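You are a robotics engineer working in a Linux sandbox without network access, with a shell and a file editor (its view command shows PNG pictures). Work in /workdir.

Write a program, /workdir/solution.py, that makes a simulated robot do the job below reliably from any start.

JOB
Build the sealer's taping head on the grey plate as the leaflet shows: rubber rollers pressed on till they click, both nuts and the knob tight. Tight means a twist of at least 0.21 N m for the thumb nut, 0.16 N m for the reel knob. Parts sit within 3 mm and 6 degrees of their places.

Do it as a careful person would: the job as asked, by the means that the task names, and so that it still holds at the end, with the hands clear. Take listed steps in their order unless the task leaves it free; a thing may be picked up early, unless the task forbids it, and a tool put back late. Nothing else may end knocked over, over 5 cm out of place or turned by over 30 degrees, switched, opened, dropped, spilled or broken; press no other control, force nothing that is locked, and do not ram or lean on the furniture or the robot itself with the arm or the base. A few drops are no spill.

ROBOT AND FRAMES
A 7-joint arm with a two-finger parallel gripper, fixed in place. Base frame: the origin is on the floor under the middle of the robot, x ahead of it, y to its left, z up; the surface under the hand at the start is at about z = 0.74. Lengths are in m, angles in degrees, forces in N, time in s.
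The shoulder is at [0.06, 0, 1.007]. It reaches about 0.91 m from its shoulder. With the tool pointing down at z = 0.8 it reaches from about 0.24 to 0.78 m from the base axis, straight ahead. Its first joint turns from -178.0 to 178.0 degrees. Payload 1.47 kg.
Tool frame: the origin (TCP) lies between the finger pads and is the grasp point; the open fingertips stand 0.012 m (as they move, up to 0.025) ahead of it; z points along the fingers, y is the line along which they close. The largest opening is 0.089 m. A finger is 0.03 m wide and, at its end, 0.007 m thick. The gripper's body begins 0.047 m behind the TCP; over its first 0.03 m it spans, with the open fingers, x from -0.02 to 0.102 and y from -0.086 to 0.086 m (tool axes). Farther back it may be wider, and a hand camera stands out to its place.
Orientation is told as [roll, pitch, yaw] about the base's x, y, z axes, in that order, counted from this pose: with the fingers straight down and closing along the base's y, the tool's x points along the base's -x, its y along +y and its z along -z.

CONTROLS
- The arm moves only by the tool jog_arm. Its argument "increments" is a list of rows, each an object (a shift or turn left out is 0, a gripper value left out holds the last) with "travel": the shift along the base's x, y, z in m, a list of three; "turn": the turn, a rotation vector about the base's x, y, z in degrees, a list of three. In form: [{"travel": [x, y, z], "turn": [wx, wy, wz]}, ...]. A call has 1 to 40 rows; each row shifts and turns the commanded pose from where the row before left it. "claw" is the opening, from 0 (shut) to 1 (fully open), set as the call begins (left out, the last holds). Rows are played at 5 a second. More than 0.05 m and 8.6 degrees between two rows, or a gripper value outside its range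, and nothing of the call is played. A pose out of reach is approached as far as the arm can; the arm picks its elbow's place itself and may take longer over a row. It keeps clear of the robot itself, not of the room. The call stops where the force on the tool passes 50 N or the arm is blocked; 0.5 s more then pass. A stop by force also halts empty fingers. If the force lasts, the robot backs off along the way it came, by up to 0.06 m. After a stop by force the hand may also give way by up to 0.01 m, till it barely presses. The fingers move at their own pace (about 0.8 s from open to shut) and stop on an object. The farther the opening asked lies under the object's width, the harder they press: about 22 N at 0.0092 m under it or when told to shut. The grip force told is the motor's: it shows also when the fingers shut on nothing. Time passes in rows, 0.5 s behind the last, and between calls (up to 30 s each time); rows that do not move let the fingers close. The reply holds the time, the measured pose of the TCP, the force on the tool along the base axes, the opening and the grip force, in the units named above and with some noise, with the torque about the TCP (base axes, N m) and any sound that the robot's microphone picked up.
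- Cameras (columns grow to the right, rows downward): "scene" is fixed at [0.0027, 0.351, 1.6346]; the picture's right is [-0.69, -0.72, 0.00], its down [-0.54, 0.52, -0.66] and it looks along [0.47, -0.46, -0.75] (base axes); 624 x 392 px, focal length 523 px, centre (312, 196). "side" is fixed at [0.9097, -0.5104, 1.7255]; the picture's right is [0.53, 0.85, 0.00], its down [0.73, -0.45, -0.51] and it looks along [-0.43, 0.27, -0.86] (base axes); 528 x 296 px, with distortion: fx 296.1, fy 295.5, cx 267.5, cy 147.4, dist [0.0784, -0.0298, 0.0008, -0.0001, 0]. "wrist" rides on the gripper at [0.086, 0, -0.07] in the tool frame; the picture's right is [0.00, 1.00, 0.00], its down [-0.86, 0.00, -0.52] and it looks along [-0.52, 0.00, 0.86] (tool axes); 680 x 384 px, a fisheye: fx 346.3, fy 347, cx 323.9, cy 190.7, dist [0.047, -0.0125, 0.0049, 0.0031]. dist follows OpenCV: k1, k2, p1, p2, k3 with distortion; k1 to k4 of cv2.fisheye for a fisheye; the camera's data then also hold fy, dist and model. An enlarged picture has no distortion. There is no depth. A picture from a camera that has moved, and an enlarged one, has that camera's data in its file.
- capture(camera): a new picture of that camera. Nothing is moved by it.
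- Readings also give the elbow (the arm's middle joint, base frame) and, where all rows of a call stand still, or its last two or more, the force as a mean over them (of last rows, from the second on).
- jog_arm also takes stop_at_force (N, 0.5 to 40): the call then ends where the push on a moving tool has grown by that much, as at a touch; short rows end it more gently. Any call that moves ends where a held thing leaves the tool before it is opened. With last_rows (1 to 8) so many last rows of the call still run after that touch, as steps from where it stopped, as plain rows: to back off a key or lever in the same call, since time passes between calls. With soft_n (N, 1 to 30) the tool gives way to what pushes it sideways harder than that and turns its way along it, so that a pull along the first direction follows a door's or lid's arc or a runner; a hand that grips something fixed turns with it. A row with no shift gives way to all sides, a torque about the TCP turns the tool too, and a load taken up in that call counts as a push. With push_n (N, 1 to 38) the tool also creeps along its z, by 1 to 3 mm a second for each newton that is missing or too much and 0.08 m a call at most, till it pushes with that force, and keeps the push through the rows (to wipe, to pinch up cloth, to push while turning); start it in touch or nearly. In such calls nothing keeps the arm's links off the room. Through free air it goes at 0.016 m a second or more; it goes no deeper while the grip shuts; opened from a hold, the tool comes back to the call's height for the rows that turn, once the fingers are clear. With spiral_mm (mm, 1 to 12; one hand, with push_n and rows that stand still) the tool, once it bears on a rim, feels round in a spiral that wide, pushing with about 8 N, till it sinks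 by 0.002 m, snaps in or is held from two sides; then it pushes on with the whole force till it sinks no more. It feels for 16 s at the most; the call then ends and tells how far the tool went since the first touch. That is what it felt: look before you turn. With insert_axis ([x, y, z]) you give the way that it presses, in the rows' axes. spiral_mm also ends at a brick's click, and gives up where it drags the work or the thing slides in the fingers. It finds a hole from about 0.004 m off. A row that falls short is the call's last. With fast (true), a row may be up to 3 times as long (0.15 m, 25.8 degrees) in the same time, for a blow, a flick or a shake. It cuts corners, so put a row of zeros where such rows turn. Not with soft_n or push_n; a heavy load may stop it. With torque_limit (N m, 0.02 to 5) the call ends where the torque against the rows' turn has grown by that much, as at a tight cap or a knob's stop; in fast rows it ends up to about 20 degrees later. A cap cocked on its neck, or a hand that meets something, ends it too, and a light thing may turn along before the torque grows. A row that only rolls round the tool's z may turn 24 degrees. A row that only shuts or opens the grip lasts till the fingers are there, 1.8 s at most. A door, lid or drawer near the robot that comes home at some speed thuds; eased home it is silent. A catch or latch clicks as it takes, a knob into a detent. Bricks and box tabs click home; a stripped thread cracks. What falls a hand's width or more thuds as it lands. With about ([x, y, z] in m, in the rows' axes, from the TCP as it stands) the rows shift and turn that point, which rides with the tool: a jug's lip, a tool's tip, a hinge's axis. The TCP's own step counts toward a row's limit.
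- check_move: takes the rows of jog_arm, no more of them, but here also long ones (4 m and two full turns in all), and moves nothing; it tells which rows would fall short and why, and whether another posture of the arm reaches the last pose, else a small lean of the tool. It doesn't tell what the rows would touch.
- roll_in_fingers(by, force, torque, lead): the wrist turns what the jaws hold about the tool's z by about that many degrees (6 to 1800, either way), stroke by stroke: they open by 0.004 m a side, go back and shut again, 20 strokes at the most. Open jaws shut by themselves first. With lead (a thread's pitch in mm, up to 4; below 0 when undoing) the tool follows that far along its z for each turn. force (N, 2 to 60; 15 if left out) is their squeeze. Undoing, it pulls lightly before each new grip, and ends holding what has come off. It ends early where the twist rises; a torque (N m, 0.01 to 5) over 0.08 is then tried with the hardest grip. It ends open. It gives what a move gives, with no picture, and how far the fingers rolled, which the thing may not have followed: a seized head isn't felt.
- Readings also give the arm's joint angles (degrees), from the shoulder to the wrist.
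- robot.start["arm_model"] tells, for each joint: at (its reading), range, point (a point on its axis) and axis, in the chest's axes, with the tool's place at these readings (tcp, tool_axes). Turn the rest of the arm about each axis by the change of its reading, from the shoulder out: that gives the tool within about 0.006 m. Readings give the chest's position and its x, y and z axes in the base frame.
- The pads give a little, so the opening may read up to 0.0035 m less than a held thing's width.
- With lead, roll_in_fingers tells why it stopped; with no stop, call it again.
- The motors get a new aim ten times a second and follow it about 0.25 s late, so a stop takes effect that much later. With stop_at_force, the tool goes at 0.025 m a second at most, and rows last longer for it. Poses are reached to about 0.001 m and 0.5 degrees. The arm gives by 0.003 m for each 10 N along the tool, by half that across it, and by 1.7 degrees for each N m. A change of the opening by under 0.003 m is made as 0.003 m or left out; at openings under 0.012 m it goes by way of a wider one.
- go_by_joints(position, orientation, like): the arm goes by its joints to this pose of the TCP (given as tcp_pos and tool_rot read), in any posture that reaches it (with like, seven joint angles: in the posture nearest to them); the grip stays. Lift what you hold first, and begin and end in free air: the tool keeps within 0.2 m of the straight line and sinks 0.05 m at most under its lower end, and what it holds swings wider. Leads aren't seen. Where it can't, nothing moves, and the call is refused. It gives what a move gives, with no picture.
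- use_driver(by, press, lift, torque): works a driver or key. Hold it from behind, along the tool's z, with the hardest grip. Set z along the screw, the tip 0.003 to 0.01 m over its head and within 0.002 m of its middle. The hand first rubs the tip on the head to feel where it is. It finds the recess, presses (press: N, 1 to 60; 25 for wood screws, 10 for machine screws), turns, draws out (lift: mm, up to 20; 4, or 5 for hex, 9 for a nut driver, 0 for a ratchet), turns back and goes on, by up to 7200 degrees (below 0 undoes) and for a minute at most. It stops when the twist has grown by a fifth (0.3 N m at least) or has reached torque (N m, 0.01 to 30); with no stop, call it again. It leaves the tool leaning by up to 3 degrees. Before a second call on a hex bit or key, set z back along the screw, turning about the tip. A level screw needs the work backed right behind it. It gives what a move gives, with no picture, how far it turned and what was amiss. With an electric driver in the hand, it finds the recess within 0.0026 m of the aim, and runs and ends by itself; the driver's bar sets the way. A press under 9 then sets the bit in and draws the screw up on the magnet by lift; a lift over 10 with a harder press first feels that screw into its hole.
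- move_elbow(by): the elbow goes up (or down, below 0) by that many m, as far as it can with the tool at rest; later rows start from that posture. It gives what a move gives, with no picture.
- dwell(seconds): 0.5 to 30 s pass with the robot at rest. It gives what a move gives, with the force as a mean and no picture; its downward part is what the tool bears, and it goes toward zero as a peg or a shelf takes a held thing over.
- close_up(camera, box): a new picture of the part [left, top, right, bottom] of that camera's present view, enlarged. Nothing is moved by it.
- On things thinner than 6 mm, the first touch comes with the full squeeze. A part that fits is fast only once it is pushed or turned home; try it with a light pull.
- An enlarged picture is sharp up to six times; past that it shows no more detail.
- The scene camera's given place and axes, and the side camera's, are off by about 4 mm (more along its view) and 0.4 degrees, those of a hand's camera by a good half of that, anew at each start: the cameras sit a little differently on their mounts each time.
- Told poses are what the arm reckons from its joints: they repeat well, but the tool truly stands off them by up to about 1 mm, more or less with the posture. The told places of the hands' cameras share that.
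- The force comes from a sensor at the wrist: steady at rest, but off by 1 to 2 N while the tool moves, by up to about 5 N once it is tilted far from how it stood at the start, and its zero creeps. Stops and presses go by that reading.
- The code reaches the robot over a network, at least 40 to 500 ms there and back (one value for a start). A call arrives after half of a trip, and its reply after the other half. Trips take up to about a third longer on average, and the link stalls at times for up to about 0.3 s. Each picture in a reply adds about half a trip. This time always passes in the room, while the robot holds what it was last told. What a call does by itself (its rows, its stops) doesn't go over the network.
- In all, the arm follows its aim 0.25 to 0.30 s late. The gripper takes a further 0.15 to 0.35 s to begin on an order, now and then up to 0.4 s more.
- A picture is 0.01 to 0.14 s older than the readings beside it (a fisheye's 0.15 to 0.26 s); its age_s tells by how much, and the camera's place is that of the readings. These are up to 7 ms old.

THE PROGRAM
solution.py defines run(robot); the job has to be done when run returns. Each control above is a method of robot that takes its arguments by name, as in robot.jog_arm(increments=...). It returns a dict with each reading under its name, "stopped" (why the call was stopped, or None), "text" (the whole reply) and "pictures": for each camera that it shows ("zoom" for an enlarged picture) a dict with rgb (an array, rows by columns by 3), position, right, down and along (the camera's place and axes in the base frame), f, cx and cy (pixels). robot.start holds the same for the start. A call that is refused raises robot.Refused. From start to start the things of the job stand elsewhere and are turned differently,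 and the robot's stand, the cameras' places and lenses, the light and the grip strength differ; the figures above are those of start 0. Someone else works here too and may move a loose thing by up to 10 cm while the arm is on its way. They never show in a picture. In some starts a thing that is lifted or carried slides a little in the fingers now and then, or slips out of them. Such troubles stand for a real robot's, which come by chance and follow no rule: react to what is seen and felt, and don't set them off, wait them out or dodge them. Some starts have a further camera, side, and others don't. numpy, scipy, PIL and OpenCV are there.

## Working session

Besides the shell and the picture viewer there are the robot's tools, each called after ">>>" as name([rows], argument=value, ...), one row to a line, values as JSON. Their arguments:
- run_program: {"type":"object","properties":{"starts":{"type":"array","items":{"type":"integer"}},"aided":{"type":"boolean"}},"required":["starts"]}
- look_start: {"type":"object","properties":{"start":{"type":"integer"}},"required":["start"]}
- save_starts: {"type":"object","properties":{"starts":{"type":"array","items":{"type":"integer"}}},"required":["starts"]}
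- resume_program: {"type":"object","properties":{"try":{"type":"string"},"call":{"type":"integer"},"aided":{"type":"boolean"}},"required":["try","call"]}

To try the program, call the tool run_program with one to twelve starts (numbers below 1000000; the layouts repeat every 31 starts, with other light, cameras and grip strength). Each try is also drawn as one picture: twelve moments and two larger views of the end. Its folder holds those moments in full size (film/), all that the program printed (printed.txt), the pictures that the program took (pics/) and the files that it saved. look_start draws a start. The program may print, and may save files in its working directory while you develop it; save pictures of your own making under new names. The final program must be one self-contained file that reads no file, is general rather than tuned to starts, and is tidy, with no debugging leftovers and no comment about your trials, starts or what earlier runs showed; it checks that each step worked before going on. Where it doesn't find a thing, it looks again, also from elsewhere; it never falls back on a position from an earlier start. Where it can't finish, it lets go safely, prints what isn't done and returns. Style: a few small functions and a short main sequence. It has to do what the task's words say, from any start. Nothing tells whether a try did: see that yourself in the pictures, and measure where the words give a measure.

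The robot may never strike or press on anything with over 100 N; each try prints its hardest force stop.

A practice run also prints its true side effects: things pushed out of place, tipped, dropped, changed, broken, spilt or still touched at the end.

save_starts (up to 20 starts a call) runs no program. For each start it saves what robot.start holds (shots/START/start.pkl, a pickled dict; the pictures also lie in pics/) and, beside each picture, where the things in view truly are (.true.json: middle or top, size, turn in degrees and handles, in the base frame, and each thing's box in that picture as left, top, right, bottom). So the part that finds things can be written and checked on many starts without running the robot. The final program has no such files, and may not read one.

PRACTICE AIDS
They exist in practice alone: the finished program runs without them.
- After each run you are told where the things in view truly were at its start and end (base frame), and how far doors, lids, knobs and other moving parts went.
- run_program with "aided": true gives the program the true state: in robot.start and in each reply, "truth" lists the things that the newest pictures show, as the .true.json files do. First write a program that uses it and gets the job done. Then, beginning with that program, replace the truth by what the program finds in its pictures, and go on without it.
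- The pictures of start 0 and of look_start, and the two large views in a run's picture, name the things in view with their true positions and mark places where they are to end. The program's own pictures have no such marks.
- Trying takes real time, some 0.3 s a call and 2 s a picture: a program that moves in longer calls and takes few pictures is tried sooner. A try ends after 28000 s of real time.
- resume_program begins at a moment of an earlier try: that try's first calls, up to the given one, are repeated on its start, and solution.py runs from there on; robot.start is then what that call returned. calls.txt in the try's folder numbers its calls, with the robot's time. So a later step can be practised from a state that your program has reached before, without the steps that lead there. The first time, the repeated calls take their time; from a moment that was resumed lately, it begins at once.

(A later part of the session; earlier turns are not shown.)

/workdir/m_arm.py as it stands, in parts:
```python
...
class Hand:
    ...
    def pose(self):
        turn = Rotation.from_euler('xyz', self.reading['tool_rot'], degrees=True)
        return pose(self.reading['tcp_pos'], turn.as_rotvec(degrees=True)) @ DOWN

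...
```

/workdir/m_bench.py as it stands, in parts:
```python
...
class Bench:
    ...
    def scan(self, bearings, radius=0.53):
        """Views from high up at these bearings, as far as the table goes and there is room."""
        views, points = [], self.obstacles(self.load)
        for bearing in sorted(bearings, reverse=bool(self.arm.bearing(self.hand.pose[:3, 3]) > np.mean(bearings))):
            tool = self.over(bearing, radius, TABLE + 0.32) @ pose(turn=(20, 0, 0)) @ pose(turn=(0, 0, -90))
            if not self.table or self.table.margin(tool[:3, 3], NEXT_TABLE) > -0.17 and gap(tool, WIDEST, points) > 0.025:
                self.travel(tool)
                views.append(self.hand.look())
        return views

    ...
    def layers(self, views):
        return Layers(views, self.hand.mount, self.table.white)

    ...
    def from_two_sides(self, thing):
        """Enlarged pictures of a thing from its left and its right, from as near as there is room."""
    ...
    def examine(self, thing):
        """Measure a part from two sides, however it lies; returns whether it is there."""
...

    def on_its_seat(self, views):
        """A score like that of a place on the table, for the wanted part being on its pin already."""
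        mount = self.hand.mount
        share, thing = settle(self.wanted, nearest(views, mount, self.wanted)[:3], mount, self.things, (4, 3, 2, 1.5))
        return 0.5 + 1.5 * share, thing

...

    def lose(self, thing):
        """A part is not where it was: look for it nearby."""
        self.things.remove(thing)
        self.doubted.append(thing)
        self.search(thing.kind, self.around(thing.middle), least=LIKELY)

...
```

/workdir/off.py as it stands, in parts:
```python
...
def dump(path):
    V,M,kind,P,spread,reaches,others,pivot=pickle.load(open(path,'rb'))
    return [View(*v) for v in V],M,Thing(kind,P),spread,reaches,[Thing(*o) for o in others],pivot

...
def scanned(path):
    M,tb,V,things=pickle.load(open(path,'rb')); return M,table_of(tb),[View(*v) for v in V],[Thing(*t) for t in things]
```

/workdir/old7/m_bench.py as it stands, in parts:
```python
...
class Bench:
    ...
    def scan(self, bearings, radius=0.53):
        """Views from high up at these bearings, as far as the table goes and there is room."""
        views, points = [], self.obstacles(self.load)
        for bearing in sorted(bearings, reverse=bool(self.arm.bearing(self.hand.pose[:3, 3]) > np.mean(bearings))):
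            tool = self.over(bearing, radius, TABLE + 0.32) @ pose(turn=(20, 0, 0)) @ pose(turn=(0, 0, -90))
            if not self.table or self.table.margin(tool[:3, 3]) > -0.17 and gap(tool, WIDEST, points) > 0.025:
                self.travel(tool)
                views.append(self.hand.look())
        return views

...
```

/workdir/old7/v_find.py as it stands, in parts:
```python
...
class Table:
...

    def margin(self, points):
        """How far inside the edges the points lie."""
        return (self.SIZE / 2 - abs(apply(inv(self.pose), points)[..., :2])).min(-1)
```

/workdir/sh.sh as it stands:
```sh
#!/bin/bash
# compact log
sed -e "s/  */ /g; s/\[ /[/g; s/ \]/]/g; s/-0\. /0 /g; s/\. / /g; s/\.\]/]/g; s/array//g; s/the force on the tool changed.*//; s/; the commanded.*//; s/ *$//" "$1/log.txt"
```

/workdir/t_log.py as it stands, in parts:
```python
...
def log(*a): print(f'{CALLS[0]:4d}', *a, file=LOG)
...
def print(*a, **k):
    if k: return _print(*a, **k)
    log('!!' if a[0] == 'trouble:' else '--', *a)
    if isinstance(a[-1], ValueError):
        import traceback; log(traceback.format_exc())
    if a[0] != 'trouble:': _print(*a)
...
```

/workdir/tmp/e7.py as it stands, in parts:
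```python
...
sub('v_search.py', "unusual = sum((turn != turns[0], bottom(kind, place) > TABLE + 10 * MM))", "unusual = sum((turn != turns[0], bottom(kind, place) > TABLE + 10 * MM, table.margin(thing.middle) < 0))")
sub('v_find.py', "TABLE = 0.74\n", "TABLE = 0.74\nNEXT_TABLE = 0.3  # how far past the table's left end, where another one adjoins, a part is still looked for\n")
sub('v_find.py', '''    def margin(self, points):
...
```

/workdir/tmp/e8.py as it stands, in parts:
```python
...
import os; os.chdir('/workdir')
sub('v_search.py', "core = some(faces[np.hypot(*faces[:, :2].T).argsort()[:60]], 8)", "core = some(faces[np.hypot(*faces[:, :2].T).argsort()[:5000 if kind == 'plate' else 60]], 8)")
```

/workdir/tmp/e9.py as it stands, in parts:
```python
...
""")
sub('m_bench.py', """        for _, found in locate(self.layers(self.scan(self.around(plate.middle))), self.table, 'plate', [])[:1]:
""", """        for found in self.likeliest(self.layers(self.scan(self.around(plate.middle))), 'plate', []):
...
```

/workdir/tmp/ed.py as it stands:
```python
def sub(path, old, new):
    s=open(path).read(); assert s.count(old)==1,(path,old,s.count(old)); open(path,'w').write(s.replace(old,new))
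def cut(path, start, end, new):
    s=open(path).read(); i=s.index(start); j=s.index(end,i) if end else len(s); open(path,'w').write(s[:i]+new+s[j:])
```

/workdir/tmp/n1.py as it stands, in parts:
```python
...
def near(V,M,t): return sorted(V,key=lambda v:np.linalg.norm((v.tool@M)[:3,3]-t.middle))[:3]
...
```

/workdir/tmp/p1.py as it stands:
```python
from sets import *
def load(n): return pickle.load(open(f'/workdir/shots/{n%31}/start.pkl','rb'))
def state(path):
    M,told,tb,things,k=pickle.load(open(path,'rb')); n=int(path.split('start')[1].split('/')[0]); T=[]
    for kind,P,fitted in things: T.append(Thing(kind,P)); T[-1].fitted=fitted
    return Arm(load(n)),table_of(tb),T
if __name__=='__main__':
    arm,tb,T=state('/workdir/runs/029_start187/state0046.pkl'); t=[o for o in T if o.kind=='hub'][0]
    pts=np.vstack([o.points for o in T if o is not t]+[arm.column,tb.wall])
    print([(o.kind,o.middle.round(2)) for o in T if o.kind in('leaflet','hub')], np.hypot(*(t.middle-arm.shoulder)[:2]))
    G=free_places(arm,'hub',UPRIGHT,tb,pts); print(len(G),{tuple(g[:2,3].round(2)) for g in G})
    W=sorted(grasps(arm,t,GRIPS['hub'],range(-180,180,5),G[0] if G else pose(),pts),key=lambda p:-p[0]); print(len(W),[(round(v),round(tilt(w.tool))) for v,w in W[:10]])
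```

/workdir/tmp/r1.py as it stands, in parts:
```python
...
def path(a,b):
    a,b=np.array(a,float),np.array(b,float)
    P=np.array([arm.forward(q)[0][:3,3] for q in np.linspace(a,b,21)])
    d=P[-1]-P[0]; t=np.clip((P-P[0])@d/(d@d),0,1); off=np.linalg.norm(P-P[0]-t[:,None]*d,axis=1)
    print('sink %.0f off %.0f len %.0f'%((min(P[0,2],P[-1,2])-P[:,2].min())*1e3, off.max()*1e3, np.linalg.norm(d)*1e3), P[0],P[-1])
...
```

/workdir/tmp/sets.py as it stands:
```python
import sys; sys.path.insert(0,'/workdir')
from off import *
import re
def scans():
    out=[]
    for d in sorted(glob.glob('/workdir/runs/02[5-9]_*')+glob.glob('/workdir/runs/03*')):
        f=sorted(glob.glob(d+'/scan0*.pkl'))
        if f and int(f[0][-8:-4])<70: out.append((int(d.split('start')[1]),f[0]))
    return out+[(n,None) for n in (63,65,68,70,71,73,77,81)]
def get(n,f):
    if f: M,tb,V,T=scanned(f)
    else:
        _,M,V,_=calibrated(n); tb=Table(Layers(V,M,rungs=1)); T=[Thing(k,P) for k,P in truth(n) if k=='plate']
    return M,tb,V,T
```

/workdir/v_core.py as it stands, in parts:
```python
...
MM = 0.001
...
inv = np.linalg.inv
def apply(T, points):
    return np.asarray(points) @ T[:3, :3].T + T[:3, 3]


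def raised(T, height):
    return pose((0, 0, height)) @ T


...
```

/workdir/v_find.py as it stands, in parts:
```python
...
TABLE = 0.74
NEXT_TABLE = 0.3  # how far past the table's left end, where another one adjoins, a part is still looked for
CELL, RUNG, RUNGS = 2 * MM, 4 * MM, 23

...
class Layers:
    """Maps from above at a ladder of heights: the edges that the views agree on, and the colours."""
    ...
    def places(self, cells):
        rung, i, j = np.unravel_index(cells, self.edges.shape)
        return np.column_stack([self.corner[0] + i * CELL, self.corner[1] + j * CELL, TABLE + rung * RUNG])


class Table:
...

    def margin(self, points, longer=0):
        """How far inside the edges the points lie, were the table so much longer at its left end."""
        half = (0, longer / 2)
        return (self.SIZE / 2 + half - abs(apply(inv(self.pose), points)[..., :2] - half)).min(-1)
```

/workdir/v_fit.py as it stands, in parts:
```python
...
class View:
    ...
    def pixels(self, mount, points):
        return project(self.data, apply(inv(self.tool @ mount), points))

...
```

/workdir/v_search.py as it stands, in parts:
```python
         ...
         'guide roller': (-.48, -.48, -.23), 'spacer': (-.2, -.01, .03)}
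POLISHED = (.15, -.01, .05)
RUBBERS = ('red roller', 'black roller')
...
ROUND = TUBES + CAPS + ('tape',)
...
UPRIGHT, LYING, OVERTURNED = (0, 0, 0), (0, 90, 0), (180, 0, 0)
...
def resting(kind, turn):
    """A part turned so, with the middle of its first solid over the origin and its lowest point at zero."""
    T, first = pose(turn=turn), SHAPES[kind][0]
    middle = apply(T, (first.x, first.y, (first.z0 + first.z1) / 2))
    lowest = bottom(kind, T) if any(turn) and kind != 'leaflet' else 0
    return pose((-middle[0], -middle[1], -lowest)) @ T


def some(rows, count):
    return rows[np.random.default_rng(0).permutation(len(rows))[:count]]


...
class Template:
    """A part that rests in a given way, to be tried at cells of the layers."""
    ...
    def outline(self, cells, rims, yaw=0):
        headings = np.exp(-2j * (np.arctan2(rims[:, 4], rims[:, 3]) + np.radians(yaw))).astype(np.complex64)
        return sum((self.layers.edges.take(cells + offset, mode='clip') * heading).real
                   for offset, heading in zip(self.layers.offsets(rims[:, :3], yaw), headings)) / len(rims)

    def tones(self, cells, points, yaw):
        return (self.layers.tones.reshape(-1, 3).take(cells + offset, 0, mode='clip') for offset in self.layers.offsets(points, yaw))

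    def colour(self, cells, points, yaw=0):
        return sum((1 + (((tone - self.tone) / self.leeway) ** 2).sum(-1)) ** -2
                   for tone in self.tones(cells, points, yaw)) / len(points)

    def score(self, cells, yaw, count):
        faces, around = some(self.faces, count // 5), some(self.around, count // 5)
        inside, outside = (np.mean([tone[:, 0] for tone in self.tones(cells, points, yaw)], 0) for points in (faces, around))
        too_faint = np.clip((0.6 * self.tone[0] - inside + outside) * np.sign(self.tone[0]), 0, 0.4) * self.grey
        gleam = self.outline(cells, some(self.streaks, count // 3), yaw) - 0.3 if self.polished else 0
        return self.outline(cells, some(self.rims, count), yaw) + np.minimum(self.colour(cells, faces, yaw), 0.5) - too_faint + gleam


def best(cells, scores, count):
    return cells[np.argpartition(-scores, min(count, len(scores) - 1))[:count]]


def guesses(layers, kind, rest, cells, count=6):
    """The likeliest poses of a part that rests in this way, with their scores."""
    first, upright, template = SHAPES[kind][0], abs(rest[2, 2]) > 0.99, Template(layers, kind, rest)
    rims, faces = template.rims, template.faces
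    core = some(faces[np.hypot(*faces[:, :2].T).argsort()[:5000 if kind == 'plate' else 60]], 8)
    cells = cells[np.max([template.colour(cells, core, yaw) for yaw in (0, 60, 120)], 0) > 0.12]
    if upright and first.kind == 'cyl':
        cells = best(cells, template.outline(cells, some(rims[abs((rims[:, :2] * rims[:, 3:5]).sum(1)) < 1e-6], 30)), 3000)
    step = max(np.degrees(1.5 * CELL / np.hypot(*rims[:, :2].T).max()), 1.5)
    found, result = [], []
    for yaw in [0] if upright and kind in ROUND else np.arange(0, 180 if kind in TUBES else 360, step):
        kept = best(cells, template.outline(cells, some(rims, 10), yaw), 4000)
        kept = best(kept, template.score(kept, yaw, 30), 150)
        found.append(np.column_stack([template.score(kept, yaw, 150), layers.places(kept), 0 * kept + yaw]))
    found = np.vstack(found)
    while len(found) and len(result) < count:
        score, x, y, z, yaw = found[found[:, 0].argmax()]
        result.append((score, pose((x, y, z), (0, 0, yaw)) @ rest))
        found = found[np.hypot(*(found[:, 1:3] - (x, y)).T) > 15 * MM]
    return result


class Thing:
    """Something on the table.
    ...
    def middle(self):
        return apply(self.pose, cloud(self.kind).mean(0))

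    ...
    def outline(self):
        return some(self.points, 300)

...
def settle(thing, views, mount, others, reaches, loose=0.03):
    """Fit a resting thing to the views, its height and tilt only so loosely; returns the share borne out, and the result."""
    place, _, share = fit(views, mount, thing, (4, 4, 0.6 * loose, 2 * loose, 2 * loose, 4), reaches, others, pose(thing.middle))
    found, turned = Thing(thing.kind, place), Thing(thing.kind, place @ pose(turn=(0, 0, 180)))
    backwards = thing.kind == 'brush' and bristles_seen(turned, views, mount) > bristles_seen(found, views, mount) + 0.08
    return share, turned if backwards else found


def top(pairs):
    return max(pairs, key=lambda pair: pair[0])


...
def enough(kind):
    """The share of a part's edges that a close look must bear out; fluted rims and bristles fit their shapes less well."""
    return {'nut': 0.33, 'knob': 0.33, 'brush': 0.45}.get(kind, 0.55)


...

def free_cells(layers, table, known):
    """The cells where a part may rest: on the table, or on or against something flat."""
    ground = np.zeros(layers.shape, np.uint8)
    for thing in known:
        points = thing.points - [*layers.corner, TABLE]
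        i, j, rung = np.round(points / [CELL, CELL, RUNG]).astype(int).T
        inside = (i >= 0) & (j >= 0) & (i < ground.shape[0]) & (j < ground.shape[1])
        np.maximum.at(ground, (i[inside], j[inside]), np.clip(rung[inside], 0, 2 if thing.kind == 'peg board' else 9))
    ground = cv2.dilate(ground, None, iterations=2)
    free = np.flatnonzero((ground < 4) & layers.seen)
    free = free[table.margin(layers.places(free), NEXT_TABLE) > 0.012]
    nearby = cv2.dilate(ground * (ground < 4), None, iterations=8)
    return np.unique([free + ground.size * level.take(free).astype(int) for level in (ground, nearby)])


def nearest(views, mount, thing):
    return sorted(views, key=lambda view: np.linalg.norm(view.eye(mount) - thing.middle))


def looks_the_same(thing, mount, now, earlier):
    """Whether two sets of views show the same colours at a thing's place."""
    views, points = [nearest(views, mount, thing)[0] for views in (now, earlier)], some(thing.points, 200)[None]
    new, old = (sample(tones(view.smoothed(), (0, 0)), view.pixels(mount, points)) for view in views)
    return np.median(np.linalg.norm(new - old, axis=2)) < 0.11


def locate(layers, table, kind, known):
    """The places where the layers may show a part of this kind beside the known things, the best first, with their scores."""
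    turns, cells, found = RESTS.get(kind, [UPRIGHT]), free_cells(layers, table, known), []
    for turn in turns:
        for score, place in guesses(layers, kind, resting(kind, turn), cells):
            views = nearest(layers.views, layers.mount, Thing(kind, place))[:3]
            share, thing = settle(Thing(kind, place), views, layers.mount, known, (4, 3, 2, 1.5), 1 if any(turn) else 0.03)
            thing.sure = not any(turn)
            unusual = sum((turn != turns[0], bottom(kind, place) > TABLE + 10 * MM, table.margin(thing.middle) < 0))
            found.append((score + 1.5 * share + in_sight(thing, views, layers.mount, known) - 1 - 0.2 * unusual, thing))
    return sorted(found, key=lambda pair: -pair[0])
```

```bash
cd /workdir && ./sh.sh runs/040_start165 | grep -v "exam.*FAILED\|onseat\|jog_ shut\| load \| conf \|take_aim" | cut -c1-210 | head -50; echo; ./sh.sh runs/040_start203 | awk '$1>=300' | grep -v "exam.*FAILED\|onseat\|jog_ shut\| load \|take_aim" | cut -c1-210 | head -30
```

```text
 45 table [541.3 -312.7 740 0 0 -0.5] [5.9 -12.9] 15
 58 calib [1.6 2.2 0 0.2 0 -0.6] mount [2 -1.3 2.6 -0.1 -0.1 0.5] 0.50>0.50
 58 locate peg board [(1.41, ([488.6, 1.2, 744.3]), 0), (0.99, ([488.1, 15.6, 744.3]), 0), (0.96, ([488.6, 33 , 744.3]), 0)]
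 58 locate tape [(2.36, ([498 , -694.1, 764]), 1), (1.24, ([494.2, -677.8, 764.1]), 0), (1.04, ([484.4, -685 , 764]), 0)] TRUE [5 -0.9 -0] tilt 0/1
 58 locate short arm [(1.42, ([776 , 266.6, 744.7]), 85), (1.41, ([784.3, 266.5, 748.7]), 88), (1.38, ([749.4, 266.9, 744.3]), 85)] TRUE [-483.5 -184 26.7] tilt 0/85
 58 locate red roller [(1.76, ([427.6, -129.8, 755.4]), 88), (1.19, ([419 , -138.9, 756.7]), 86), (1.14, ([441.1, -135.1, 756.5]), 86)] TRUE [1.4 -1.2 1.6] tilt 90/88
 58 locate black roller [(1.9, ([686.9, 42.4, 752]), 87), (1.35, ([673.9, 34.2, 755.8]), 85), (1.3, ([695.8, 51 , 756.1]), 79)] TRUE [0.1 2.6 5] tilt 90/87
 58 locate knob [(1.84, ([323.5, -630.6, 752.2]), 0), (1.34, ([323.2, -630.7, 748.2]), 14), (0.75, ([313.4, -622.4, 759.1]), 89)] TRUE [3.5 -0.4 0.2] tilt 0/0
 58 locate spacer [(1.44, ([315.7, -22.8, 769]), 0), (1.44, ([625.9, -213.4, 768.9]), 0), (0.91, ([211.9, -181.8, 742.7]), 90)] TRUE [1.3 -3.2 0] tilt 0/0
 58 locate spacer [(1.44, ([625.9, -213.4, 768.9]), 0), (0.91, ([211.9, -181.8, 742.7]), 90), (0.89, ([229.1, 275.7, 750.9]), 90)]
 58 STEP long arm clock 95 wall 627 cpu 152
 58 TAKE long arm [609.3 139.3 756] tilt 0/0 >0/0 [11 27 0 111 0 42 53]
 69 KINDS [np.str_('cover'), np.str_('spacer')]
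 77 jog_ s10 F [-0.2 0.1 0.4] z 70.9 w 18.0 g 28 row 14:
 80 seat long arm 0.5 0.95
 80 STEP short arm clock 163 wall 676 cpu 154
 87 LOSE short arm
 99 locate short arm [(1.58, ([778.1, 264.3, 748.2]), 84), (1.55, ([780.2, 264.2, 747.9]), 85), (1.55, ([682.7, 265.6, 746.9]), 85)] TRUE [-485.5 -181.7 23.1] tilt 0/84
 117 STEP short arm clock 263 wall 816 cpu 204
 162 locate short arm [(1.47, ([611.3, 266 , 753]), 82), (1.37, ([610.3, 265.7, 754.5]), 83), (1.35, ([653.9, 265.4, 753.5]), 82)] TRUE [-318.8 -183.5 18.6] tilt 0/82
 181 STEP short arm clock 397 wall 982 cpu 256
 226 locate short arm [(1.56, ([297.2, 79.9, 757.1]), 0), (1.47, ([660.5, 265.2, 751.8]), 88), (1.45, ([689.4, 265.3, 749.8]), 87)]
 244 STEP short arm clock 528 wall 1137 cpu 307
 289 locate short arm [(1.42, ([781.4, 264.9, 752.8]), 84), (1.31, ([656.8, 272.1, 747.8]), 85), (1.29, ([667.8, 271.9, 747]), 84)] TRUE [-473.7 -182.5 18.5] tilt 0/84
 308 STEP short arm clock 656 wall 1286 cpu 355
 353 locate short arm [(1.32, ([296 , 80.1, 757.1]), 0), (1.32, ([542.2, 270.7, 748.9]), 85), (1.3, ([522 , 270.8, 745]), 86)] TRUE [3.1 -2.6 0.3] tilt 0/0
 371 STEP short arm clock 787 wall 1442 cpu 407
 416 locate short arm [(1.55, ([297.4, 80.6, 757.1]), 0), (1.33, ([550.5, 270.5, 747.3]), 79), (1.32, ([532.7, 270.8, 752.3]), 79)] TRUE [1.5 -3 0.3] tilt 0/0
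 428 exam short arm ok [297.4 80.6 757.1] [1.1 -1.6 -0.3] [0.1 0 -0.4] best 0.95 last 0.92
 428 STEP short arm clock 899 wall 1571 cpu 449
 428 TAKE short arm [298.6 79 756.8] tilt 5/0 >5/0 [25 -18 0 166 0 37 2]
 447 jog_ s4 F [0.2 -0.2 0.5] z 58.4 w 18.0 g 28 row 10:
 449 STEP short arm clock 955 wall 1626 cpu 460
 449 TAKE short arm [635 125.6 757.1] tilt 0/0 >0/0 [15 35 0 96 0 48 0]
 474 seat short arm 0.5 0.96
 474 STEP knurled roller clock 996 wall 1672 cpu 463
 474 TAKE knurled roller [479.7 155.7 767.6] tilt 0/0 >0/0 [20 12 0 133 0 35 5]
 499 seat knurled roller 1.1 0.88
 499 STEP guide roller clock 1038 wall 1724 cpu 466
 499 TAKE guide roller [549.6 -308.1 767.5] tilt 0/0 >0/0 [-32 33 0 101 0 46 -62]
 523 seat guide roller 0.4 0.97
 523 STEP spacer clock 1081 wall 1774 cpu 470
 523 TAKE spacer [625.9 -213.4 768.9] tilt 0/0 >0/0 [-21 37 0 93 0 50 69]
 542 INJECT spacer
 542 !! trouble: injected
 543 LOSE spacer
 558 locate spacer [(1.0, ([556.4, 91.1, 777]), 0), (0.99, ([219.8, 76.5, 748.3]), 89), (0.95, ([221.1, 186.5, 747.9]), 90)] TRUE [-239.4 -117.1 -8] tilt 0/0
 558 STEP spacer clock 1136 wall 1826 cpu 481
 558 TAKE spacer [315.7 -22.8 769] tilt 5/0 >5/0 [-5 -19 0 167 -1 37 -4]
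 576 jog_ s4 F [0 -0.3 0.7] z 60.8 w 16.0 g 28 row 10:

 300 conf guide roller [-0.9 2.6 0] [0 0 -0] 0.99
 303 conf guide roller [0 0 0] [0 0 0] 0.96
 318 seat guide roller 0.6 0.96
 318 STEP spacer clock 614 wall 1251 cpu 213
 318 TAKE spacer [465.1 153 768.9] tilt 0/0 >0/0 [21 10 0 136 0 34 -39]
 323 conf spacer [1.2 -0.9 0] [0 0 -0] 0.97
 326 conf spacer [0.1 -0.5 0] [0 0 0] 0.99
 331 jog_ F [0.2 0 0.3] z 176.2 w 0.0 g 23 row 4: the held thing left the tool thud
 331 !! trouble: the part has slipped out of the fingers
 332 LOSE spacer
 347 locate spacer [(1.03, ([500 , 169.1, 776.9]), 0), (1.01, ([284.9, 371.5, 748]), 89), (0.83, ([861.4, 349.3, 747.7]), 87)] TRUE [-162 -15.1 -28.9] tilt 90/0
 347 STEP spacer clock 655 wall 1296 cpu 222
 347 TAKE spacer [320.6 128.8 768.9] tilt 0/0 >0/0 [26 -15 0 165 0 31 -4]
 351 conf spacer [1.4 -0.5 0] [0 0 0] 0.92
 354 conf spacer [0.7 0 0] [0 0 0] 0.94
 368 seat spacer 0.1 0.96
 368 STEP spacer clock 701 wall 1346 cpu 228
 411 locate spacer [(0.99, ([581.5, 17.6, 777]), 0), (0.83, ([864 , 353.6, 748]), 90), (0.81, ([594.2, 386.4, 749.7]), 88)] TRUE [-48.5 -69.6 4] tilt 0/0
 429 STEP spacer clock 801 wall 1463 cpu 251
 471 locate spacer [(1.06, ([278.8, 374.3, 743.6]), 87), (1.01, ([280.9, -803.5, 747.5]), 87), (0.9, ([573.7, 19.4, 777]), 0)] TRUE [59.2 -220.3 4.4] tilt 90/87
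 489 STEP spacer clock 906 wall 1575 cpu 275
 531 locate spacer [(1.04, ([278.5, 374.7, 746.6]), 84), (1.01, ([427.4, -287.7, 756]), 86), (0.86, ([569.2, 19.6, 777]), 0)] TRUE [59.5 -220.7 1.4] tilt 90/84
 549 STEP spacer clock 1007 wall 1680 cpu 295
 591 locate spacer [(1.07, ([281.4, -805 , 747.2]), 88), (0.95, ([278.8, 374.6, 746.5]), 88), (0.92, ([596.9, 0.6, 776.9]), 0)] TRUE [251.6 753 33.8] tilt 0/88
 609 STEP spacer clock 1108 wall 1798 cpu 317
 651 locate spacer [(1.06, ([278.3, 374.4, 746.8]), 82), (0.97, ([427.2, -284.5, 756.4]), 85), (0.96, ([566.6, 23.8, 776.9]), 0)] TRUE [59.7 -220.4 1.2] tilt 90/82
 669 STEP spacer clock 1210 wall 1888 cpu 340
 711 locate spacer [(0.96, ([582.1, 18.3, 777]), 0), (0.8, ([732.3, 372.8, 743.9]), 90), (0.76, ([594 , 384.2, 747.9]), 89)] TRUE [-49.1 -70.3 4] tilt 0/0
 729 STEP spacer clock 1315 wall 1977 cpu 365
 771 locate spacer [(0.99, ([428.1, -290.1, 758.4]), 90), (0.98, ([281.3, -804.2, 747.9]), 88), (0.95, ([278.6, 375 , 746]), 87)] TRUE [104.9 238.1 22.6] tilt 0/90
```

```bash
cd /workdir && ./sh.sh runs/040_start165 | awk '$1>=540 && $1<=760' | grep -v "jog_ shut\| load \| conf " | cut -c1-160 | head -16; cd tmp; cat > v9.py <<'E'
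from p1 import *
rows=[]
for f in ('scan0347','scan0411','scan0471'):
    M,tb,V,T=scanned(f'/workdir/runs/040_start203/{f}.pkl')
    t=Thing('spacer',pose((.338,.154,TABLE),(0,0,107+90))@resting('spacer',LYING)); row=[]
    for v in nearest(V,M,t)[:4]:
        u=v.pixels(M,t.middle).astype(int); im=cv2.copyMakeBorder(v.data['rgb'],60,60,60,60,0)
        u=np.clip(u,0,[679,383]); row.append(cv2.resize(im[u[1]+10:u[1]+110,u[0]+10:u[0]+110],None,fx=3,fy=3,interpolation=cv2.INTER_CUBIC))
    rows.append(np.hstack(row))
    L=Layers(V,M,tb.white); cells=free_cells(L,tb,T); d=np.linalg.norm(L.places(cells)-(.338,.154,TABLE),axis=1); near=cells[d<.006]
    tp=Template(L,'spacer',resting('spacer',LYING)); core=some(tp.faces[np.hypot(*tp.faces[:,:2].T).argsort()[:60]],8)
    print(f,len(near),tb.margin(t.middle),'gate',np.max([tp.colour(near,core,y) for y in (0,60,120)]).round(2))
    sc=[(tp.score(near,y,150).max(),y) for y in range(0,180,4)]; s,y=max(sc); c=near[[tp.score(near,y,150).argmax()]]
    print(' score',s,y,'outline',tp.outline(c,tp.rims,y),'colour',tp.colour(c,tp.faces,y),'gleam',tp.outline(c,tp.streaks,y),'tone',np.mean([x for x in tp.tones(c,tp.faces,y)],0),'around',np.mean([x for x in tp.tones(c,tp.around,y)],0))
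    print(' share',settle(Thing('spacer',pose(L.places(c)[0],(0,0,y))@resting('spacer',LYING)),nearest(V,M,t)[:3],M,T,(4,3,2,1.5),1)[0])
cv2.imwrite('v9.png',np.vstack(rows)[...,::-1])
E
python3 v9.py
```

```text
 542 INJECT spacer
 542 !! trouble: injected
 543 LOSE spacer
 558 locate spacer [(1.0, ([556.4, 91.1, 777]), 0), (0.99, ([219.8, 76.5, 748.3]), 89), (0.95, ([221.1, 186.5, 747.9]), 90)] TRUE [-239.4 -117.1 -8] tilt 0/0
 558 onseat spacer 0.88 [-1.4 1.5 0]
 558 STEP spacer clock 1136 wall 1826 cpu 481
 558 TAKE spacer [315.7 -22.8 769] tilt 5/0 >5/0 [-5 -19 0 167 -1 37 -4]
 576 jog_ s4 F [0 -0.3 0.7] z 60.8 w 16.0 g 28 row 10:
 578 STEP spacer clock 1192 wall 1872 cpu 498
 578 TAKE spacer [335 155 769] tilt 0/0 >0/0 [29 -10 0 160 0 30 -16]
 596 fit take_aim plate [0.1 0.1 0 0 0 0] 0.61
 598 jog_ s10 F [0.4 -0.9 0] z 130.2 w 16.0 g 28 row 7:
 601 fit take_aim plate [0 0 0 0 0 0] 0.63
 603 jog_ s10 F [0.7 -1.3 0.1] z 129.3 w 16.0 g 28 row 7:
 606 fit take_aim plate [0 0.3 0 0 0 0] 0.62
 608 jog_ s10 F [0 -0.4 0.5] z 129.5 w 16.0 g 28 row 7:
scan0347 27 0.08533101646243935 gate 0.2
 score 0.4698279 16 outline [0.32] colour [0.17] gleam [0.44] tone [[-0.28 -0.02  0.04]] around [[-0.22  0.   -0.01]]
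 share 0.3729166666666667
scan0411 29 0.08533101646243935 gate 0.17
 score 0.47344282 20 outline [0.39] colour [0.16] gleam [0.43] tone [[-0.28 -0.01  0.03]] around [[-0.2   0.   -0.01]]
 share 0.3907815631262525
scan0471 29 0.08533101646243935 gate 0.17
 score 0.46118644 16 outline [0.34] colour [0.15] gleam [0.47] tone [[-0.29 -0.01  0.02]] around [[-0.18  0.   -0.01]]
 share 0.374749498997996
```

View /workdir/tmp/v9.png

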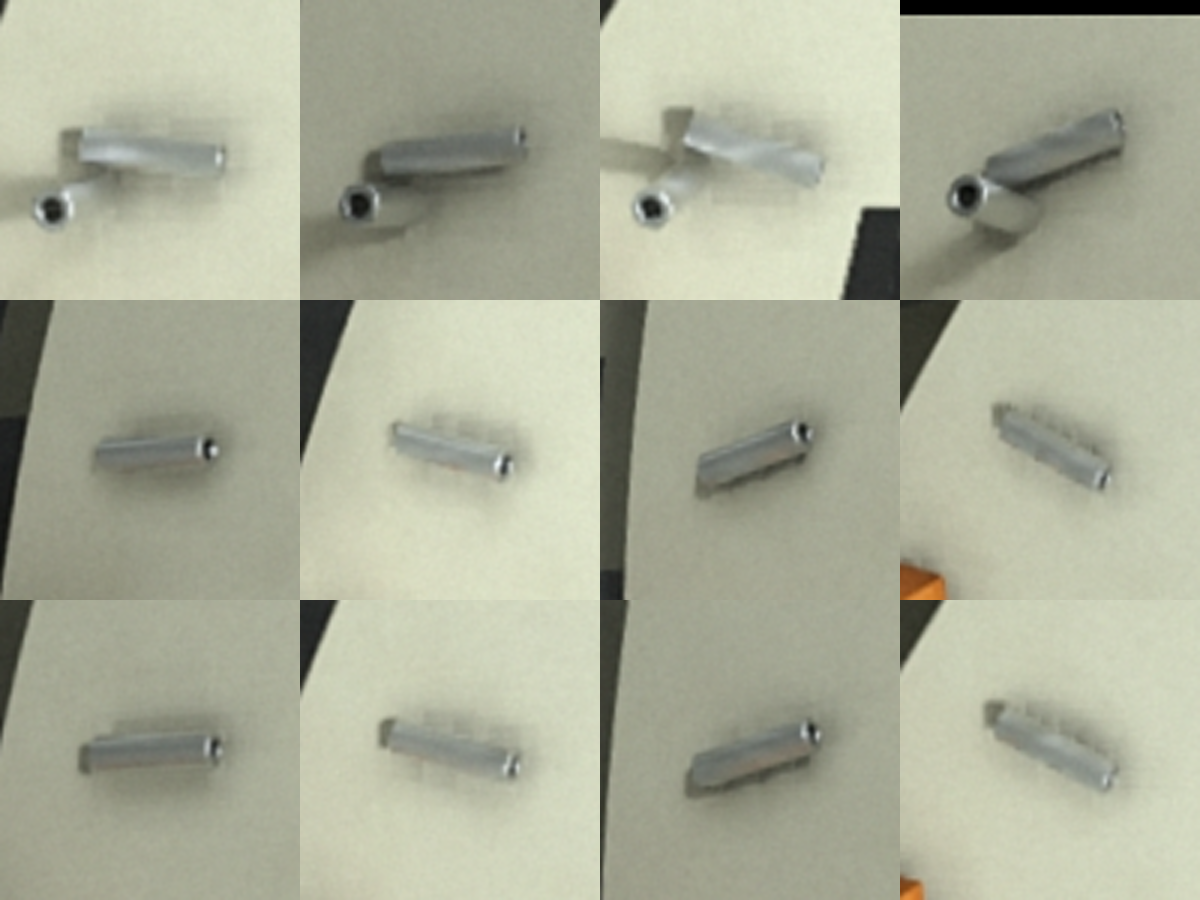

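```bash
cd /workdir/tmp; cat > sp.py <<'E'
from p1 import *
def cases():
    out=[]
    for d in sorted(glob.glob('/workdir/runs/02[5-9]_*')+glob.glob('/workdir/runs/0[34]*')):
        if not os.path.exists(d+'/log.txt'): continue
        S=[f for f in sorted(glob.glob(d+'/scan*.pkl')) if f[-8:-4].isdigit()]
        for f in sorted(glob.glob(d+'/f*_confirm_spacer.pkl')):
            V,M,kind,P,*_=pickle.load(open(f,'rb')); n=int(os.path.basename(f)[1:5])
            if abs(P[2,2])<.3:
                s=[g for g in S if int(g[-8:-4])<n]
                if s and not any(c[0]==s[-1] for c in out): out.append((s[-1],P))
    P=pose((.338,.154,TABLE),(0,0,197))@resting('spacer',LYING)
    out+=[(f'/workdir/runs/040_start203/{f}.pkl',P) for f in ('scan0347','scan0411')]
    return out
if __name__=='__main__':
    C=cases(); pickle.dump(C,open('spc.pkl','wb'))
    for f,P in C:
        M,tb,V,T=scanned(f); t=Thing('spacer',P); V=nearest(V,M,t)[:5]; L=Layers(V,M,tb.white); cells=free_cells(L,tb,[o for o in T if o.kind!='spacer'])
        d=np.linalg.norm(L.places(cells)[:,:2]-t.middle[:2],axis=1); near=cells[d<.006]
        if not len(near): print(f[-28:],'no cells'); continue
        tp=Template(L,'spacer',resting('spacer',LYING)); y0=np.degrees(np.arctan2(P[1,2],P[0,2]))
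        s,y=max((tp.outline(near,tp.rims,y).max(),y) for y in y0+np.arange(-8,9,4)); c=near[[tp.outline(near,tp.rims,y).argmax()]]
        print(f[-28:],t.middle.round(2),'sc %.2f out %.2f col %.2f gleam %.2f'%(tp.score(c,y,150)[0],s,tp.colour(c,tp.faces,y)[0],tp.outline(c,tp.streaks,y)[0]),np.mean([x for x in tp.tones(c,tp.faces,y)],0)[0],np.mean([x for x in tp.tones(c,tp.around,y)],0)[0],'sh %.2f'%settle(Thing('spacer',pose(L.places(c)[0],(0,0,y))@resting('spacer',LYING)),V[:3],M,[],(4,3,2,1.5),1)[0])
E
time python3 sp.py
```

```text
ns/027_start163/scan0323.pkl [-0.06  0.6   0.75] sc 0.74 out 0.38 col 0.74 gleam 0.26 [ 0.02 -0.    0.02] [-0.46 -0.02  0.02] sh 0.59
ns/027_start163/scan0389.pkl [-0.06  0.6   0.75] sc 0.63 out 0.45 col 0.77 gleam 0.12 [ 0.04 -0.    0.02] [-0.47 -0.02  0.02] sh 0.57
ns/027_start163/scan0437.pkl [0.46 0.61 0.75] sc 1.34 out 0.60 col 0.44 gleam 0.64 [-0.14 -0.01  0.06] [-0.35  0.    0.  ] sh 0.29
ns/027_start166/scan0058.pkl [0.51 0.06 0.75] sc 1.38 out 0.56 col 0.52 gleam 0.67 [-0.01 -0.02  0.07] [-0.46 -0.03  0.05] sh 0.35
ns/027_start166/scan0310.pkl [ 0.61 -0.09  0.76] sc 1.39 out 0.61 col 0.40 gleam 0.71 [-0.29 -0.04  0.06] [-0.61 -0.03  0.05] sh 0.36
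ns/027_start169/scan0278.pkl [-0.03  0.49  0.75] sc 0.61 out 0.44 col 0.85 gleam 0.08 [0.13 0.   0.  ] [-0.27 -0.02  0.02] sh 0.34
ns/027_start169/scan0326.pkl [-0.03  0.5   0.75] sc 0.67 out 0.46 col 0.84 gleam 0.15 [0.14 0.   0.01] [-0.2  -0.01  0.01] sh 0.33
ns/027_start169/scan0374.pkl [-0.03  0.47  0.75] sc 0.47 out 0.26 col 0.88 gleam 0.01 [ 0.18 -0.    0.01] [-0.11 -0.    0.01] sh 0.33
ns/027_start169/scan0422.pkl [-0.03  0.47  0.75] sc 0.64 out 0.33 col 0.89 gleam 0.13 [ 0.17 -0.    0.01] [-0.21 -0.    0.02] sh 0.32
ns/027_start169/scan0565.pkl [0.44 0.4  0.75] sc 1.16 out 0.56 col 0.28 gleam 0.71 [-0.24 -0.02  0.07] [-0.38 -0.01  0.02] sh 0.36
ns/027_start169/scan0626.pkl [0.41 0.37 0.75] sc 1.33 out 0.56 col 0.42 gleam 0.68 [-0.14 -0.02  0.07] [-0.36 -0.01  0.03] sh 0.47
ns/027_start169/scan0741.pkl [0.42 0.37 0.75] sc 1.18 out 0.46 col 0.35 gleam 0.69 [-0.2  -0.02  0.07] [-0.4  -0.01  0.02] sh 0.29
ns/028_start187/scan0242.pkl [0.19 0.45 0.75] sc 0.74 out 0.42 col 0.38 gleam 0.51 [-0.1  -0.01  0.06] [-0.07 -0.    0.03] sh 0.29
ns/028_start187/scan0284.pkl [ 0.7  -0.05  0.75] sc 1.24 out 0.58 col 0.36 gleam 0.65 [-0.17 -0.01  0.03] [-0.42  0.01 -0.02] sh 0.33
ns/028_start187/scan0317.pkl [ 0.7  -0.04  0.75] sc 1.18 out 0.58 col 0.27 gleam 0.64 [-0.23 -0.01  0.03] [-0.51  0.01 -0.  ] sh 0.31
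ns/028_start197/scan0159.pkl no cells
ns/028_start201/scan0046.pkl [0.45 0.52 0.75] sc 1.36 out 0.52 col 0.45 gleam 0.72 [-0.05 -0.01  0.07] [-0.2   0.    0.01] sh 0.39
ns/028_start205/scan0309.pkl [0.6  0.39 0.75] sc 0.92 out 0.34 col 0.32 gleam 0.63 [-0.2  -0.02  0.05] [-0.5 -0.  -0. ] sh 0.17
ns/030_start229/scan0168.pkl [ 0.53 -0.11  0.76] sc 1.58 out 0.60 col 0.42 gleam 0.77 [-0.18 -0.04  0.09] [-0.67 -0.03  0.05] sh 0.37
ns/030_start229/scan0201.pkl [ 0.53 -0.14  0.76] sc 1.57 out 0.78 col 0.48 gleam 0.67 [-0.14 -0.03  0.08] [-0.87 -0.04  0.05] sh 0.36
ns/030_start229/scan0255.pkl [0.55 0.15 0.76] sc 1.36 out 0.61 col 0.56 gleam 0.63 [-0.02 -0.03  0.09] [-0.27 -0.04  0.06] sh 0.35
ns/033_start228/scan0058.pkl [0.51 0.06 0.75] sc 1.34 out 0.56 col 0.60 gleam 0.63 [-0.   -0.01  0.07] [-0.41 -0.03  0.05] sh 0.33
ns/033_start232/scan0046.pkl [0.45 0.52 0.75] sc 1.52 out 0.57 col 0.47 gleam 0.77 [-0.01 -0.02  0.06] [-0.27 -0.    0.01] sh 0.29
ns/037_start250/scan0176.pkl [0.67 0.12 0.75] sc 1.25 out 0.50 col 0.36 gleam 0.61 [-0.26 -0.02  0.07] [-0.45  0.   -0.  ] sh 0.49
ns/037_start250/scan0209.pkl [0.64 0.11 0.75] sc 1.16 out 0.43 col 0.32 gleam 0.70 [-0.26 -0.02  0.05] [-0.44 -0.01  0.01] sh 0.37
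ns/037_start259/scan0058.pkl [0.51 0.06 0.75] sc 1.34 out 0.53 col 0.58 gleam 0.66 [-0.01 -0.01  0.06] [-0.43 -0.03  0.05] sh 0.22
ns/037_start259/scan0345.pkl [ 0.48 -0.51  0.75] sc 1.16 out 0.50 col 0.32 gleam 0.66 [-0.21 -0.02  0.03] [-0.33  0.   -0.03] sh 0.40
ns/037_start263/scan0046.pkl [0.45 0.52 0.75] sc 1.12 out 0.50 col 0.39 gleam 0.64 [-0.09 -0.02  0.05] [-0.21  0.   -0.  ] sh 0.35
ns/040_start203/scan0347.pkl [0.34 0.15 0.75] sc 0.39 out 0.38 col 0.16 gleam 0.42 [-0.28 -0.01  0.04] [-0.21  0.   -0.01] sh 0.38
ns/040_start203/scan0411.pkl [0.34 0.15 0.75] sc 0.56 out 0.44 col 0.15 gleam 0.45 [-0.3  -0.01  0.03] [-0.19  0.   -0.01] sh 0.35
real	1m13.589s
user	1m6.154s
sys	0m8.623s
```

```bash
cd /workdir && cat > tmp/e10.py <<'E'
from ed import *
import os; os.chdir('/workdir')
sub('v_find.py', "NEXT_TABLE = 0.3  # how far past the table's left end, where another one adjoins, a part is still looked for\n", "")
sub('v_find.py', '''    def margin(self, points, longer=0):
        """How far inside the edges the points lie, were the table so much longer at its left end."""
        half = (0, longer / 2)
        return (self.SIZE / 2 + half - abs(apply(inv(self.pose), points)[..., :2] - half)).min(-1)
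''', '''    def margin(self, points):
        """How far inside the edges the points lie."""
        return (self.SIZE / 2 - abs(apply(inv(self.pose), points)[..., :2])).min(-1)

    def margin_on_next(self, points):
        """The same for the table that adjoins at the left end, onto which a round part may roll."""
        return self.margin(points - self.SIZE[1] * self.pose[:3, 1])
''')
sub('v_search.py', '''def free_cells(layers, table, known):
''', '''def free_cells(layers, table, known, rolls):
''')
sub('v_search.py', "    free = free[table.margin(layers.places(free), NEXT_TABLE) > 0.012]\n", """    spots = layers.places(free)
    free = free[(table.margin(spots) > 0.012) | rolls & (table.margin_on_next(spots) > 0.02)]
""")
sub('v_search.py', "free_cells(layers, table, known), []", "free_cells(layers, table, known, kind in ROUND), []")
sub('m_bench.py', "self.table.margin(tool[:3, 3], NEXT_TABLE) > -0.17", "self.table.margin(tool[:3, 3]) > -0.17")
E
cd tmp && python3 e10.py && cat > sp2.py <<'E'
from p1 import *
import p1, off
from multiprocessing import Pool
C=[c for c in pickle.load(open('spc.pkl','rb')) if c[1][0,3]>.1 and '197' not in c[0]]
def mk(tone,mode):
    def score(self, cells, yaw, count):
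        faces, around = some(self.faces, count // 5), some(self.around, count // 5)
        inside, outside = (np.mean(list(self.tones(cells, points, yaw)), 0, dtype=np.float32) for points in (faces, around)); d=inside-outside
        base=self.outline(cells, some(self.rims, count), yaw) + np.minimum(self.colour(cells, faces, yaw), 0.5)+self.outline(cells, some(self.streaks, count // 3), yaw) - 0.3
        if mode==0: return base-np.clip(.09-d[:,0],0,.4)
        if mode==1: return base
        if mode==2: return base-np.clip(.2-d[:,0]-6*d[:,2],0,.4)
        if mode==3: return base-np.clip(.3-.5*np.maximum(d[:,0],0)-6*d[:,2],0,.4)
    return tone,score
VAR=[mk((.15,-.01,.05),0),mk((-.12,-.02,.06),1),mk((-.12,-.02,.06),2),mk((-.12,-.02,.06),3)]
def work(c):
    f,P=c; M,tb,V,T=scanned(f); t=Thing('spacer',P); L=Layers(V,M,tb.white)
    if len(T)<2: T=[Thing(k,Q) for k,Q,_ in pickle.load(open(sorted(glob.glob(os.path.dirname(f)+'/state0*.pkl'))[0],'rb'))[3]]
    T=[o for o in T if not(o.kind=='spacer' and np.linalg.norm(o.middle-t.middle)<.02)]
    cells=free_cells(L,tb,T,True); out=[]
    for tone,score in VAR:
        off.POLISHED=tone; Template.score=score
        G=guesses(L,'spacer',resting('spacer',LYING),cells,8); d=[np.linalg.norm(Thing('spacer',g).middle-t.middle) for s,g in G]
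        tr=[(k,s) for k,((s,g),e) in enumerate(zip(G,d)) if e<.012][:1]; fa=[s for (s,g),e in zip(G,d) if e>.04][:1]
        out.append('%s %.2f/%.2f'%(*(tr[0] if tr else('-',0)),fa[0] if fa else 0))
    return f'{f[-25:-4]} {len(V):2d} '+' | '.join(out)
if __name__=='__main__': print('\n'.join(Pool(2).map(work,C,1)))
E
time OMP_NUM_THREADS=1 timeout 570 python3 sp2.py
```

```text
027_start163/scan0437 11 0 1.41/0.90 | 0 1.48/1.11 | 0 1.48/1.08 | 0 1.48/1.00
027_start166/scan0058 15 0 1.39/0.84 | 0 1.35/1.04 | 0 1.35/1.04 | 0 1.35/0.99
027_start166/scan0310 14 0 1.42/0.85 | 0 1.47/1.13 | 0 1.47/1.03 | 0 1.45/0.88
027_start169/scan0565 11 0 1.17/0.93 | 0 1.43/1.08 | 0 1.43/1.07 | 0 1.43/1.01
027_start169/scan0626 11 0 1.38/0.79 | 0 1.42/1.04 | 0 1.42/0.95 | 0 1.42/0.82
027_start169/scan0741 11 0 1.20/0.80 | 0 1.34/1.04 | 0 1.34/0.97 | 0 1.34/0.84
028_start187/scan0242  5 0 1.18/1.02 | 0 1.19/1.06 | 0 1.19/1.02 | 0 1.19/0.90
028_start187/scan0284  4 0 1.24/1.17 | 0 1.36/1.29 | 0 1.36/1.29 | 0 1.36/1.17
028_start187/scan0317  4 0 1.21/0.81 | 0 1.42/1.22 | 0 1.42/1.18 | 0 1.42/1.06
028_start201/scan0046 11 0 1.29/0.76 | 0 1.38/0.99 | 0 1.38/0.94 | 0 1.38/0.89
028_start205/scan0309  5 0 1.18/0.83 | 0 1.30/1.12 | 0 1.30/1.10 | 0 1.30/1.00
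030_start229/scan0168  5 0 1.61/1.00 | 0 1.63/1.18 | 0 1.63/1.18 | 0 1.63/1.08
030_start229/scan0201  5 0 1.62/0.99 | 0 1.48/1.14 | 0 1.48/1.14 | 0 1.48/1.01
030_start229/scan0255  5 0 1.36/0.83 | 0 1.35/1.07 | 0 1.35/0.98 | 0 1.27/0.91
033_start228/scan0058 15 0 1.35/0.79 | 0 1.33/0.99 | 0 1.33/0.99 | 0 1.29/0.99
033_start232/scan0046 11 0 1.43/0.90 | 0 1.49/1.12 | 0 1.49/1.12 | 0 1.49/0.97
037_start250/scan0176  4 0 1.20/1.13 | 0 1.33/1.21 | 0 1.33/1.21 | 0 1.33/1.14
037_start250/scan0209  5 0 1.22/0.93 | 0 1.34/1.10 | 0 1.34/1.02 | 0 1.34/0.87
037_start259/scan0058 15 0 1.32/0.84 | 0 1.31/1.13 | 0 1.31/1.13 | 0 1.31/0.99
037_start259/scan0345 14 0 1.14/0.84 | 0 1.32/1.11 | 0 1.32/1.11 | 0 1.32/0.96
037_start263/scan0046 11 0 1.29/0.92 | 0 1.32/1.16 | 0 1.32/1.16 | 0 1.31/1.01
040_start203/scan0347  5 - 0.00/0.80 | 0 0.95/0.93 | 0 0.95/0.88 | 0 0.93/0.86
040_start203/scan0411 14 - 0.00/0.87 | 2 1.01/1.14 | 3 0.96/1.13 | 3 0.95/1.04
real	1m9.832s
user	2m7.519s
sys	0m2.947s
```

```bash
cd /workdir && cat > tmp/e11.py <<'E'
from ed import *
import os; os.chdir('/workdir')
sub('v_search.py', "POLISHED = (.15, -.01, .05)", "POLISHED = (-.12, -.02, .06)  # a lying spacer: lighter or darker than the table by what it mirrors, but always bluer")
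cut('v_search.py', "        inside, outside = (np.mean([tone[:, 0]", "\n\ndef best(", '''        inside, outside = (np.mean(list(self.tones(cells, points, yaw)), 0, dtype=np.float32) for points in (faces, around))
        lighter, _, bluer = (inside - outside).T
        score = self.outline(cells, some(self.rims, count), yaw) + np.minimum(self.colour(cells, faces, yaw), 0.5)
        if self.polished:
            gleam = self.outline(cells, some(self.streaks, count // 3), yaw)
            return score + gleam - np.clip(0.7 - 0.5 * np.maximum(lighter, 0) - 6 * bluer, 0.4, 0.8)
        too_faint = np.clip((0.6 * self.tone[0] - lighter) * np.sign(self.tone[0]), 0, 0.4)
        return score - too_faint * self.grey
''')
sub('v_search.py', "def guesses(layers, kind, rest, cells, count=6):", "def guesses(layers, kind, rest, cells, count=8):")
cut('m_bench.py', "    def on_its_seat(self, views):", "    def lose(self, thing):", '''    def doubts(self, thing):
        """How often such a thing was thought to be at this place, and was not."""
        return sum(map(thing.is_like, self.doubted))

    def look_on_pin(self):
        """Take down the wanted part if it has dropped onto its pin."""
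        kind, views = self.wanted.kind, self.from_two_sides(self.wanted)
        guesses = [Thing(kind, raised(self.wanted.pose, height)) for height in (0, 8 * MM)]
        share, thing = top(settle(guess, views, self.hand.mount, self.things, (4, 3, 2, 1.5), loose=1) for guess in guesses)
        if share > enough(kind) + 0.1 * (self.doubts(thing) - 1):
            thing.sure = True
            self.things.append(thing)

    def search(self, kind, bearings, least):
        """Scan for a part, and examine the likeliest places: rather those that look new and have not failed before."""
        views = self.scan(bearings, next(self.rounds))
        hopes = {thing: score - 0.4 * looks_the_same(thing, self.hand.mount, views, self.first_views) - 0.35 * self.doubts(thing)
                 for score, thing in locate(self.layers(views), self.table, kind, self.things)}
        for thing in sorted((thing for thing in hopes if hopes[thing] > least), key=hopes.get, reverse=True)[:3]:
            if self.examine(thing):
                return self.things.append(thing)
            self.doubted.append(thing)
        if kind == self.wanted.kind:
            self.look_on_pin()

''')
E
cd tmp && python3 e11.py && cat > r12.py <<'E'
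from p1 import *
# shares for the part on its pin / bare pin, from recorded close-ups
import collections
R=collections.defaultdict(lambda:([],[]))
def share(V,M,kind,P,others): return top(settle(Thing(kind,raised(P,h)),V,M,others,(4,3,2,1.5),loose=1) for h in (0,.008))[0]
for d in sorted(glob.glob('/workdir/runs/039_*'))[:5]+['/workdir/runs/040_start236']:
    for f in sorted(glob.glob(d+'/f*height_over_seat*.pkl')):
        V,M,t,_,_,others,_=dump(f); P=raised(t.pose,-.008); R[t.kind][0].append(share(V,M,t.kind,P,others))
        n=int(os.path.basename(f)[1:5]); prev=[g for g in sorted(glob.glob(d+'/f*take_aim*.pkl')) if int(os.path.basename(g)[1:5])<n][-1]
        V2=dump(prev)[0]; R[t.kind][1].append(share(V2,M,t.kind,P,others))
for k,(a,b) in R.items(): print(k,enough(k),'there',np.percentile(a,[0,20,50]),'bare',np.percentile(b,[50,80,100]))
for f in ('040_start204/f0289_examine_nut.pkl',):
    V,M,t,_,_,others,_=dump('/workdir/runs/'+f); print(share(V,M,t.kind,t.pose,others))
for f in glob.glob('/workdir/runs/040_start203/f0429_examine*.pkl')+glob.glob('/workdir/runs/040_start173/f018*_examine*.pkl')+glob.glob('/workdir/runs/040_start199/f019*_examine*.pkl')+glob.glob('/workdir/runs/040_start199/f037*_examine*.pkl'):
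    V,M,t,_,_,others,_=dump(f); print(f,share(V,M,t.kind,t.pose,others))
E
time OMP_NUM_THREADS=1 timeout 570 python3 r12.py
```

```text
long arm 0.55 there [0.93 0.94 0.96] bare [0.06 0.07 0.07]
short arm 0.55 there [0.91 0.94 0.95] bare [0.07 0.14 0.15]
knurled roller 0.55 there [0.81 0.84 0.86] bare [0.12 0.19 0.19]
guide roller 0.55 there [0.87 0.96 0.98] bare [0.18 0.21 0.26]
spacer 0.55 there [0.76 0.81 0.87] bare [0.11 0.2  0.25]
cover 0.55 there [0.88 0.92 0.93] bare [0.4  0.46 0.48]
nut 0.33 there [0.62 0.68 0.7 ] bare [0.19 0.21 0.24]
red roller 0.55 there [0.05 0.08 0.99] bare [0.07 0.09 0.21]
black roller 0.55 there [0.77 0.91 0.94] bare [0.06 0.07 0.18]
brush 0.45 there [0.67 0.69 0.92] bare [0.17 0.22 0.25]
hub 0.55 there [0.85 0.87 0.87] bare [0.01 0.01 0.02]
tape 0.55 there [0.95 0.96 0.99] bare [0.21 0.26 0.32]
knob 0.33 there [0.54 0.54 0.56] bare [0.12 0.17 0.28]
0.7158273381294964
/workdir/runs/040_start203/f0429_examine_spacer.pkl 0.13043478260869565
/workdir/runs/040_start173/f0182_examine_spacer.pkl 0.6359649122807017
/workdir/runs/040_start199/f0196_examine_spacer.pkl 0.9291666666666667
/workdir/runs/040_start199/f0374_examine_nut.pkl 0.6881720430107527
real	0m46.231s
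user	0m45.526s
sys	0m0.304s
```

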